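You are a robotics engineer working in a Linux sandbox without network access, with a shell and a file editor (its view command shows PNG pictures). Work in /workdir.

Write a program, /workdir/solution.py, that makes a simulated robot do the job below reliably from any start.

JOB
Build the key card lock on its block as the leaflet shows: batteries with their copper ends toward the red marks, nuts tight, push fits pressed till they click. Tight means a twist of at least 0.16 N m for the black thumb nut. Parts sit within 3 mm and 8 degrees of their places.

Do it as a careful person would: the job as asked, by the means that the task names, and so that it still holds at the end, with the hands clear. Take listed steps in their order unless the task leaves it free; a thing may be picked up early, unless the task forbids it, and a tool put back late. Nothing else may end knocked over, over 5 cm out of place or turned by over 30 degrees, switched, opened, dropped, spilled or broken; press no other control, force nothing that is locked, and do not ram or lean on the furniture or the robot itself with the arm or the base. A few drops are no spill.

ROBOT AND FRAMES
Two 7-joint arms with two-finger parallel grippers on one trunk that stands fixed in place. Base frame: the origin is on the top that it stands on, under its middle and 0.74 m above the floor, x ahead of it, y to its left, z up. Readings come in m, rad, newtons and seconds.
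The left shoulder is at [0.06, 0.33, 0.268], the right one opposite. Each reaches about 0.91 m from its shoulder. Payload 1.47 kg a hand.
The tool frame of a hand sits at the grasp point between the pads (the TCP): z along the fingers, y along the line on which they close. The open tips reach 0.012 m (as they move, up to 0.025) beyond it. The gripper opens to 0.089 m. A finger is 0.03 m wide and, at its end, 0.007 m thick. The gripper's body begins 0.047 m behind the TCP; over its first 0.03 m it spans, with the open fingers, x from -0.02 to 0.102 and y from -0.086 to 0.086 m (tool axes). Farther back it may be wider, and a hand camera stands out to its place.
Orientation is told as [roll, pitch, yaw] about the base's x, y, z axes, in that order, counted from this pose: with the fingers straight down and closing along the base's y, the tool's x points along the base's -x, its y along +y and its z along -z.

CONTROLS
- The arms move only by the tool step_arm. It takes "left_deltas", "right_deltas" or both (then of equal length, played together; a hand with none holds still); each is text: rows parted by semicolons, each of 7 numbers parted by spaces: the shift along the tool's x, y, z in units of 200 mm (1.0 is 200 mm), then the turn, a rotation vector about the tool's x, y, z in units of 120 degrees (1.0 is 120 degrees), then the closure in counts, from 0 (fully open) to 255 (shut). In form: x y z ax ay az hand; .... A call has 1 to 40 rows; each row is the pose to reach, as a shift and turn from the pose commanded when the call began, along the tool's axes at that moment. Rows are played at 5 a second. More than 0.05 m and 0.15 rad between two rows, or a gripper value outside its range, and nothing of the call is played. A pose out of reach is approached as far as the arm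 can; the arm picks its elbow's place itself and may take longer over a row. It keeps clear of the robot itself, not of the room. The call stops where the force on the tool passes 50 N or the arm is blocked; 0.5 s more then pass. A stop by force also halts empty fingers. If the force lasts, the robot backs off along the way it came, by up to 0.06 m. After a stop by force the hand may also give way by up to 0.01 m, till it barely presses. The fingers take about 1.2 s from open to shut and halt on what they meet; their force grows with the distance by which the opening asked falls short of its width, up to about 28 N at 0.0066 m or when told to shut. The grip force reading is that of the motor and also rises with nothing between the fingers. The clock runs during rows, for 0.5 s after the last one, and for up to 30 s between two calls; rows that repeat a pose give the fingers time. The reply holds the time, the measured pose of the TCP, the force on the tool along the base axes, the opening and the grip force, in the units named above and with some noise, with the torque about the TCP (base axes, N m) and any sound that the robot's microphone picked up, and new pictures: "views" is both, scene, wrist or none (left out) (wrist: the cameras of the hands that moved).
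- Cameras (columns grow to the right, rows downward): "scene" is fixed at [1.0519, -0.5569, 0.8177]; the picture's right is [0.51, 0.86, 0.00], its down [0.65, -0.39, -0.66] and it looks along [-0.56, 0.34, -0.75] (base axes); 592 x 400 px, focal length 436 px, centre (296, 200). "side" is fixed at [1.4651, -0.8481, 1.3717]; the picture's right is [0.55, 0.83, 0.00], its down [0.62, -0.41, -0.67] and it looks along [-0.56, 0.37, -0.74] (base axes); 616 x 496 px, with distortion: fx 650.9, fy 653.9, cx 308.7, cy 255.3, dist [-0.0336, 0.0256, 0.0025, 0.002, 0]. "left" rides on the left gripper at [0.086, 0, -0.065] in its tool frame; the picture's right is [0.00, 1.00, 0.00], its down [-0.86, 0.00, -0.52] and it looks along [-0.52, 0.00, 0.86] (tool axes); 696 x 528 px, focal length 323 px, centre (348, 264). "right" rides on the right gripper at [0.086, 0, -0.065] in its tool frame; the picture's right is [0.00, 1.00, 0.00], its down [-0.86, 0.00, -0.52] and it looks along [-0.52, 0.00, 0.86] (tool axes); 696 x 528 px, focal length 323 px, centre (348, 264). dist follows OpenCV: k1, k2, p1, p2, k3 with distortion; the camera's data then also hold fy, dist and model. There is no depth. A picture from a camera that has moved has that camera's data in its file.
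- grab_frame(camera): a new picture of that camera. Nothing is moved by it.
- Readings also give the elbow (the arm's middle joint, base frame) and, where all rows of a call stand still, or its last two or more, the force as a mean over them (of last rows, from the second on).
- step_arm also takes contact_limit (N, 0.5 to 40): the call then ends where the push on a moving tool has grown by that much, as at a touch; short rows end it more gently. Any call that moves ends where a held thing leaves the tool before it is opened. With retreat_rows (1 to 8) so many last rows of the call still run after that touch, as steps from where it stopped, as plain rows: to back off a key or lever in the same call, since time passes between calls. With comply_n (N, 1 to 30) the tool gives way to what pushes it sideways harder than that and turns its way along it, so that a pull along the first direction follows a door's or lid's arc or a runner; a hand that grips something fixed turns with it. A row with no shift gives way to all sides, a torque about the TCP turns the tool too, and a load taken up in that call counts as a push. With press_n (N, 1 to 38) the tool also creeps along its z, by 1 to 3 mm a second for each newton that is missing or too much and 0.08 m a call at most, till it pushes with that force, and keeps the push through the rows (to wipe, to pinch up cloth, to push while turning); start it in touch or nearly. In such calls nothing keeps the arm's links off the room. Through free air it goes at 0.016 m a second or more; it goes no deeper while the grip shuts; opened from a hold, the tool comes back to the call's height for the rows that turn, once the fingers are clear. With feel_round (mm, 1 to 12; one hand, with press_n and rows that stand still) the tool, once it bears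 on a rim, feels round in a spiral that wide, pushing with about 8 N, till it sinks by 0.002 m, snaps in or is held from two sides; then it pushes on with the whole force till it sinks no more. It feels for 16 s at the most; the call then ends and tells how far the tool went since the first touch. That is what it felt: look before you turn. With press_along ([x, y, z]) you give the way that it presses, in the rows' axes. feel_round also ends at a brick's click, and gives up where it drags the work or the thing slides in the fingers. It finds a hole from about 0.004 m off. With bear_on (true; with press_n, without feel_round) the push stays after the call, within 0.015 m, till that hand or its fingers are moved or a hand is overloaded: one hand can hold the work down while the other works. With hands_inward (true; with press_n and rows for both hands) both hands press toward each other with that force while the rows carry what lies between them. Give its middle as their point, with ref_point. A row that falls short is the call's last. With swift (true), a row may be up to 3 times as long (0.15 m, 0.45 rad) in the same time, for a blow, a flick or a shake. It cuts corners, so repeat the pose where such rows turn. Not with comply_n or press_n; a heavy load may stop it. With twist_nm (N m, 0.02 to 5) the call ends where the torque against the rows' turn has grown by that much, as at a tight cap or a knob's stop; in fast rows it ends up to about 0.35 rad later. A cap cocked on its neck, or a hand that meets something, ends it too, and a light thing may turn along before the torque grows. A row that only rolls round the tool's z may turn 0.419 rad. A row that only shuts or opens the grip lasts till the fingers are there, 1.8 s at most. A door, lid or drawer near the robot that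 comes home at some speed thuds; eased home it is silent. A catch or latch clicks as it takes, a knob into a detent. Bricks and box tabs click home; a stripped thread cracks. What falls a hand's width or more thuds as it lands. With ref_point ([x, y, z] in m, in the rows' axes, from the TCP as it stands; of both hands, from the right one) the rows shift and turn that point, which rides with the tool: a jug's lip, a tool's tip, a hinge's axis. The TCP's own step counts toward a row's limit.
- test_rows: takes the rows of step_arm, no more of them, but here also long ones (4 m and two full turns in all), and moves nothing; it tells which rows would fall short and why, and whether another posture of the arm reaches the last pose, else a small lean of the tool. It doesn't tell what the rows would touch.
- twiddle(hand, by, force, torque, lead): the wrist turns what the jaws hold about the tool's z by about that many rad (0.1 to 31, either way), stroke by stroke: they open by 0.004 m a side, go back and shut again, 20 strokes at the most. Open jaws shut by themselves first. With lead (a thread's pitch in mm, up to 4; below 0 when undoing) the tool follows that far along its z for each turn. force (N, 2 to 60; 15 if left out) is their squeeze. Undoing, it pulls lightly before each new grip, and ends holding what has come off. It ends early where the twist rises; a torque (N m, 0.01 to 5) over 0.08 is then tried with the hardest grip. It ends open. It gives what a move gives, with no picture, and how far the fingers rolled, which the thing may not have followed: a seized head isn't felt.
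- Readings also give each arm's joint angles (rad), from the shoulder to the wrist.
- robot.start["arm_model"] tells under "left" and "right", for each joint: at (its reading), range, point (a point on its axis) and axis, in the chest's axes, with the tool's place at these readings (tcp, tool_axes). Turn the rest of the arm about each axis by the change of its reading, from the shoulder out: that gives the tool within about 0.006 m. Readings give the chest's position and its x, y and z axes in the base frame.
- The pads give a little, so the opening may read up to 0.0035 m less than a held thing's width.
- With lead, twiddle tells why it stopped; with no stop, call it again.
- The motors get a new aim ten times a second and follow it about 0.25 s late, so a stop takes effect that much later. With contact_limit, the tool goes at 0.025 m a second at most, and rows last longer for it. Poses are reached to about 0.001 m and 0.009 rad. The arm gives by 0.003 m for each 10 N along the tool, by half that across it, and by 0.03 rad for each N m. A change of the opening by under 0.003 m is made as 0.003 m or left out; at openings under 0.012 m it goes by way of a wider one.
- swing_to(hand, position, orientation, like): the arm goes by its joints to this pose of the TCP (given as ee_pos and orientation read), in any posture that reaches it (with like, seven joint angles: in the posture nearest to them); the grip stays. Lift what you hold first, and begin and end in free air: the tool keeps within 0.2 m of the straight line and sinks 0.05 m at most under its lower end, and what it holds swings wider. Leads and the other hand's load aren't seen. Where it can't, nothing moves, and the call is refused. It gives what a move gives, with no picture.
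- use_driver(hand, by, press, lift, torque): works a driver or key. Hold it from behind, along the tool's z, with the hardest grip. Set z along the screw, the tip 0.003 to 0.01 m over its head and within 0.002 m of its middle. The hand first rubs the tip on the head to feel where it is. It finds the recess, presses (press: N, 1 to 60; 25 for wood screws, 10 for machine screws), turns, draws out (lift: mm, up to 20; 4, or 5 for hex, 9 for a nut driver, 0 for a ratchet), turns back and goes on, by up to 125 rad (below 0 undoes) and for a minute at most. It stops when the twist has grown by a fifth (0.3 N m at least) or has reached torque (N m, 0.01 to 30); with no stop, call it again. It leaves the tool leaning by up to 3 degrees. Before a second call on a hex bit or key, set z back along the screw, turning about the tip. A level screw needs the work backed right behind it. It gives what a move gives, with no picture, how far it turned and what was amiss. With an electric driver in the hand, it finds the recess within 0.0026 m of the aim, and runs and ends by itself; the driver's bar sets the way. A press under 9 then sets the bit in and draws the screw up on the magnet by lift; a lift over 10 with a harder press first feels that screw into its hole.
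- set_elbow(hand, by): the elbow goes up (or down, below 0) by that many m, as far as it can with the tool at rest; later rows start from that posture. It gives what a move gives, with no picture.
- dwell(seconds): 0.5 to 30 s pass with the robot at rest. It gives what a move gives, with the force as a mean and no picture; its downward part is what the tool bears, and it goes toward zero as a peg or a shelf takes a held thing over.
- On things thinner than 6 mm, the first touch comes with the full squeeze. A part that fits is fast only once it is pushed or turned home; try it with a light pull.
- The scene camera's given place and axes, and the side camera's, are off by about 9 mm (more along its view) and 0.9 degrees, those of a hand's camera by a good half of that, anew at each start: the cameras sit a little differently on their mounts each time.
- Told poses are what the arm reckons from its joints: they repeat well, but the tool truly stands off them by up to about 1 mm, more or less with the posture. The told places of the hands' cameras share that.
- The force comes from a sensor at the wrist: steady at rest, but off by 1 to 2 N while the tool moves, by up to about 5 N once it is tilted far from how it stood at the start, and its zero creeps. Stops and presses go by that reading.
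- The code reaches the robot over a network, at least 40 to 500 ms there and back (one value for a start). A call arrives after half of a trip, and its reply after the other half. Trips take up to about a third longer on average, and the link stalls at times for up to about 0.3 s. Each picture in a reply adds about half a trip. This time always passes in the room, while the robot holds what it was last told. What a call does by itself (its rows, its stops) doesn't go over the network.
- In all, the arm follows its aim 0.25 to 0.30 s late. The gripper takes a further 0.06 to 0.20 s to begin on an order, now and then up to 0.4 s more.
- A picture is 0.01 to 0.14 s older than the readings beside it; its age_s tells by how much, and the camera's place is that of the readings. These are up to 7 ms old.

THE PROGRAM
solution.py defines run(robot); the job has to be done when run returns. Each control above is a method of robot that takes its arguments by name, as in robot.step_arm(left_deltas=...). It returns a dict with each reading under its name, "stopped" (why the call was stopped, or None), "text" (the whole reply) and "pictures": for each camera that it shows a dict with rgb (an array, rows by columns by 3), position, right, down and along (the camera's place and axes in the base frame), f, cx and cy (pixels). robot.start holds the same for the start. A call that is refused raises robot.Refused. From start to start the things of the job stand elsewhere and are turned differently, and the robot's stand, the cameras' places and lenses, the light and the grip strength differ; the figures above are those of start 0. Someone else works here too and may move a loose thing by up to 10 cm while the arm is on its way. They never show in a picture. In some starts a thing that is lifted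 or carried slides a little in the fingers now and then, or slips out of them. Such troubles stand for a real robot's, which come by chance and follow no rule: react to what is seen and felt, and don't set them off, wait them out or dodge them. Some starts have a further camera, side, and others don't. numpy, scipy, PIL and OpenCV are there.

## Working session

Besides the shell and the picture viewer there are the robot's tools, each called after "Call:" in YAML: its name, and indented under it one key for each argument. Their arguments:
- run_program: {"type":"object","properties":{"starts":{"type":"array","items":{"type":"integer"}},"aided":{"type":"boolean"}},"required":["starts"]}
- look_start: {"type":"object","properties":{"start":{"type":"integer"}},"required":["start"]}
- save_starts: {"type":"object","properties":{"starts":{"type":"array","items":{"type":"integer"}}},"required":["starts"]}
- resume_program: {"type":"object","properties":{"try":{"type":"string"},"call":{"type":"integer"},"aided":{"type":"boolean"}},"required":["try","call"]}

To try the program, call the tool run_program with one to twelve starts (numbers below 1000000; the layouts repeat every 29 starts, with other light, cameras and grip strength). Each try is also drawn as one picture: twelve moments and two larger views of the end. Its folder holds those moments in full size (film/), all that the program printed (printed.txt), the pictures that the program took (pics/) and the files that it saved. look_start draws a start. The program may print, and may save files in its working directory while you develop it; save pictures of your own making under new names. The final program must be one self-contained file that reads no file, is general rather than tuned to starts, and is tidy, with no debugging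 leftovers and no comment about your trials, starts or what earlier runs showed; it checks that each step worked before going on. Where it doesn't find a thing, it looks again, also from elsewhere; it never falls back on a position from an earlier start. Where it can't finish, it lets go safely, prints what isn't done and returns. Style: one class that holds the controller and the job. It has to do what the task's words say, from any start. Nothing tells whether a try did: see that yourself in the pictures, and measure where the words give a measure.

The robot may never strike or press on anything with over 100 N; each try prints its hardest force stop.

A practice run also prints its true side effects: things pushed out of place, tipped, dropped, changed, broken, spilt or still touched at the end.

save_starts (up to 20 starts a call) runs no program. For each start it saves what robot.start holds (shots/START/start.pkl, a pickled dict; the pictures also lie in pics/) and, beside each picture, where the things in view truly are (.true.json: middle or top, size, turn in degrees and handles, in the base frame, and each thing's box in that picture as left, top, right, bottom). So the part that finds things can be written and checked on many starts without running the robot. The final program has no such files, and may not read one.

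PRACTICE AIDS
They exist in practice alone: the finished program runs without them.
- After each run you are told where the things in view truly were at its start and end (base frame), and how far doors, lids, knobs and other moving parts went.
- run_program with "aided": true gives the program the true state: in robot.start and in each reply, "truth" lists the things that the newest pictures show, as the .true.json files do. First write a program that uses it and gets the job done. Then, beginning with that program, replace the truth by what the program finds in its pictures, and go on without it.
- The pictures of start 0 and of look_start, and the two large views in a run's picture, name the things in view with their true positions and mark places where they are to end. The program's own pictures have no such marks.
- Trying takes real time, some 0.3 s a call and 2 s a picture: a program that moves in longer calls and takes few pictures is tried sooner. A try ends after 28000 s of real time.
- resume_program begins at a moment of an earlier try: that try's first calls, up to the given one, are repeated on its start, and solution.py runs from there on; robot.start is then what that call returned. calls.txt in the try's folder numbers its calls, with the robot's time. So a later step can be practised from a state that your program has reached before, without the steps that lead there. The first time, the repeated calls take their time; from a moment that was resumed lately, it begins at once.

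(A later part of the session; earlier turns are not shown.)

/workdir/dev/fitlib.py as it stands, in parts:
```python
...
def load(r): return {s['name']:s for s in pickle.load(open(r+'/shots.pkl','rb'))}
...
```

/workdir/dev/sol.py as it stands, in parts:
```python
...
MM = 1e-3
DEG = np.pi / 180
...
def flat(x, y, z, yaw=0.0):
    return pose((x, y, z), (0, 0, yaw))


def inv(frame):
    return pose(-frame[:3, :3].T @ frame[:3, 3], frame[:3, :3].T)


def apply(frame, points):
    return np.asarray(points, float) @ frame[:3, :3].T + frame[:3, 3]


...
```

```bash
cd /workdir/dev; python - <<'EOF'
import json,numpy as np,glob
from sol import *
lo=[]
for n in range(29):
    if n==15: continue
    T={}
    for f in glob.glob(f'../shots/{n}/pics/000_*.true.json'):
        for t in json.load(open(f))['things']: T[t['name']]=t
    b,l=T['lock test block'],T.get('door lock leaflet')
    if l is None: print(n,'no leaflet',b['centre'][:2],b['yaw']); continue
    B=flat(*b['centre'][:2],0,b['yaw']*DEG); L=flat(*l['centre'][:2],0,l['yaw']*DEG)
    c=apply(inv(B)@L,[[-.21,-.097,0],[.21,-.097,0],[-.21,.097,0],[.21,.097,0]])/MM
    lo.append([c[:,0].min(),c[:,0].max(),c[:,1].min(),c[:,1].max()])
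    print(n,b['centre'][:2],b['yaw'],np.round(lo[-1]), end=' ; ')
lo=np.array(lo); print(); print(lo.min(0),lo.max(0))
import pickle
s=pickle.load(open('../shots/0/start.pkl','rb')); print(np.array(s['arm_model']['right']['range']), np.array(s['arm_model']['right']['point']))
EOF
```

```text
0 [0.581, -0.098] 8.0 [-273.  157.  119.  335.] ; 1 [0.526, -0.096] 9.0 [-201.  229.  128.  344.] ; 2 [0.574, -0.222] -4.0 [-143.  292.  114.  344.] ; 3 [0.555, -0.109] 10.0 [-233.  214.  125.  389.] ; 4 [0.559, -0.105] 7.0 [-163.  277.  139.  383.] ; 5 [0.537, -0.228] -5.0 [-184.  249.  137.  360.] ; 6 no leaflet [0.535, -0.253] -6.0
7 [0.548, -0.289] -13.0 [-391.   56.  108.  372.] ; 8 [0.526, -0.101] 8.0 [-168.  262.  121.  337.] ; 9 [0.528, 0.159] 81.0 [-91. 350. 140. 383.] ; 10 no leaflet [0.537, -0.238] -6.0
11 [0.524, -0.173] 1.0 [-139.  307.  154.  411.] ; 12 [0.546, -0.224] -4.0 [-157.  284.  159.  403.] ; 13 [0.552, -0.199] 1.0 [-154.  276.  164.  380.] ; 14 [0.535, -0.177] 1.0 [-251.  198.  136.  407.] ; 16 [0.538, -0.189] 1.0 [-190.  261.  128.  405.] ; 17 [0.544, -0.107] 4.0 [-167.  276.  121.  371.] ; 18 [0.545, -0.061] 13.0 [-267.  181.  126.  390.] ; 19 [0.56, -0.079] 12.0 [-206.  220.  154.  362.] ; 20 [0.486, -0.204] 96.0 [-239.  184.  172.  373.] ; 21 [0.544, -0.118] 10.0 [-72. 373. 138. 396.] ; 22 [0.474, 0.083] 164.0 [-154.  272.  126.  334.] ; 23 [0.57, -0.108] 7.0 [-183.  272.  137.  427.] ; 24 [0.576, -0.198] 1.0 [-154.  303.  109.  411.] ; 25 [0.531, -0.11] 1.0 [-238.  191.  140.  355.] ; 26 [0.614, -0.24] -7.0 [-190.  233.  153.  354.] ; 27 [0.586, -0.146] 5.0 [-283.  174.  120.  422.] ; 28 no leaflet [0.533, -0.165] 0.0

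[-390.82157416   56.48542858  107.54215328  334.40493489] [-71.95398048 373.22340879 171.73523012 426.57924331]
[[-3.05433  3.05433]
 [-2.02458  2.05949]
 [-3.05433  3.05433]
 [-0.05236  3.15905]
 [-3.05433  3.05433]
 [-1.65806  3.10669]
 [-3.05433  3.05433]] [[ 0.06   -0.33    0.    ]
 [ 0.06   -0.33    0.    ]
 [ 0.0247 -0.5263  0.2147]
 [ 0.0741 -0.5179  0.2304]
 [ 0.406  -0.4142  0.2796]
 [ 0.406  -0.4142  0.2796]
 [ 0.4749 -0.3818  0.1827]]
```

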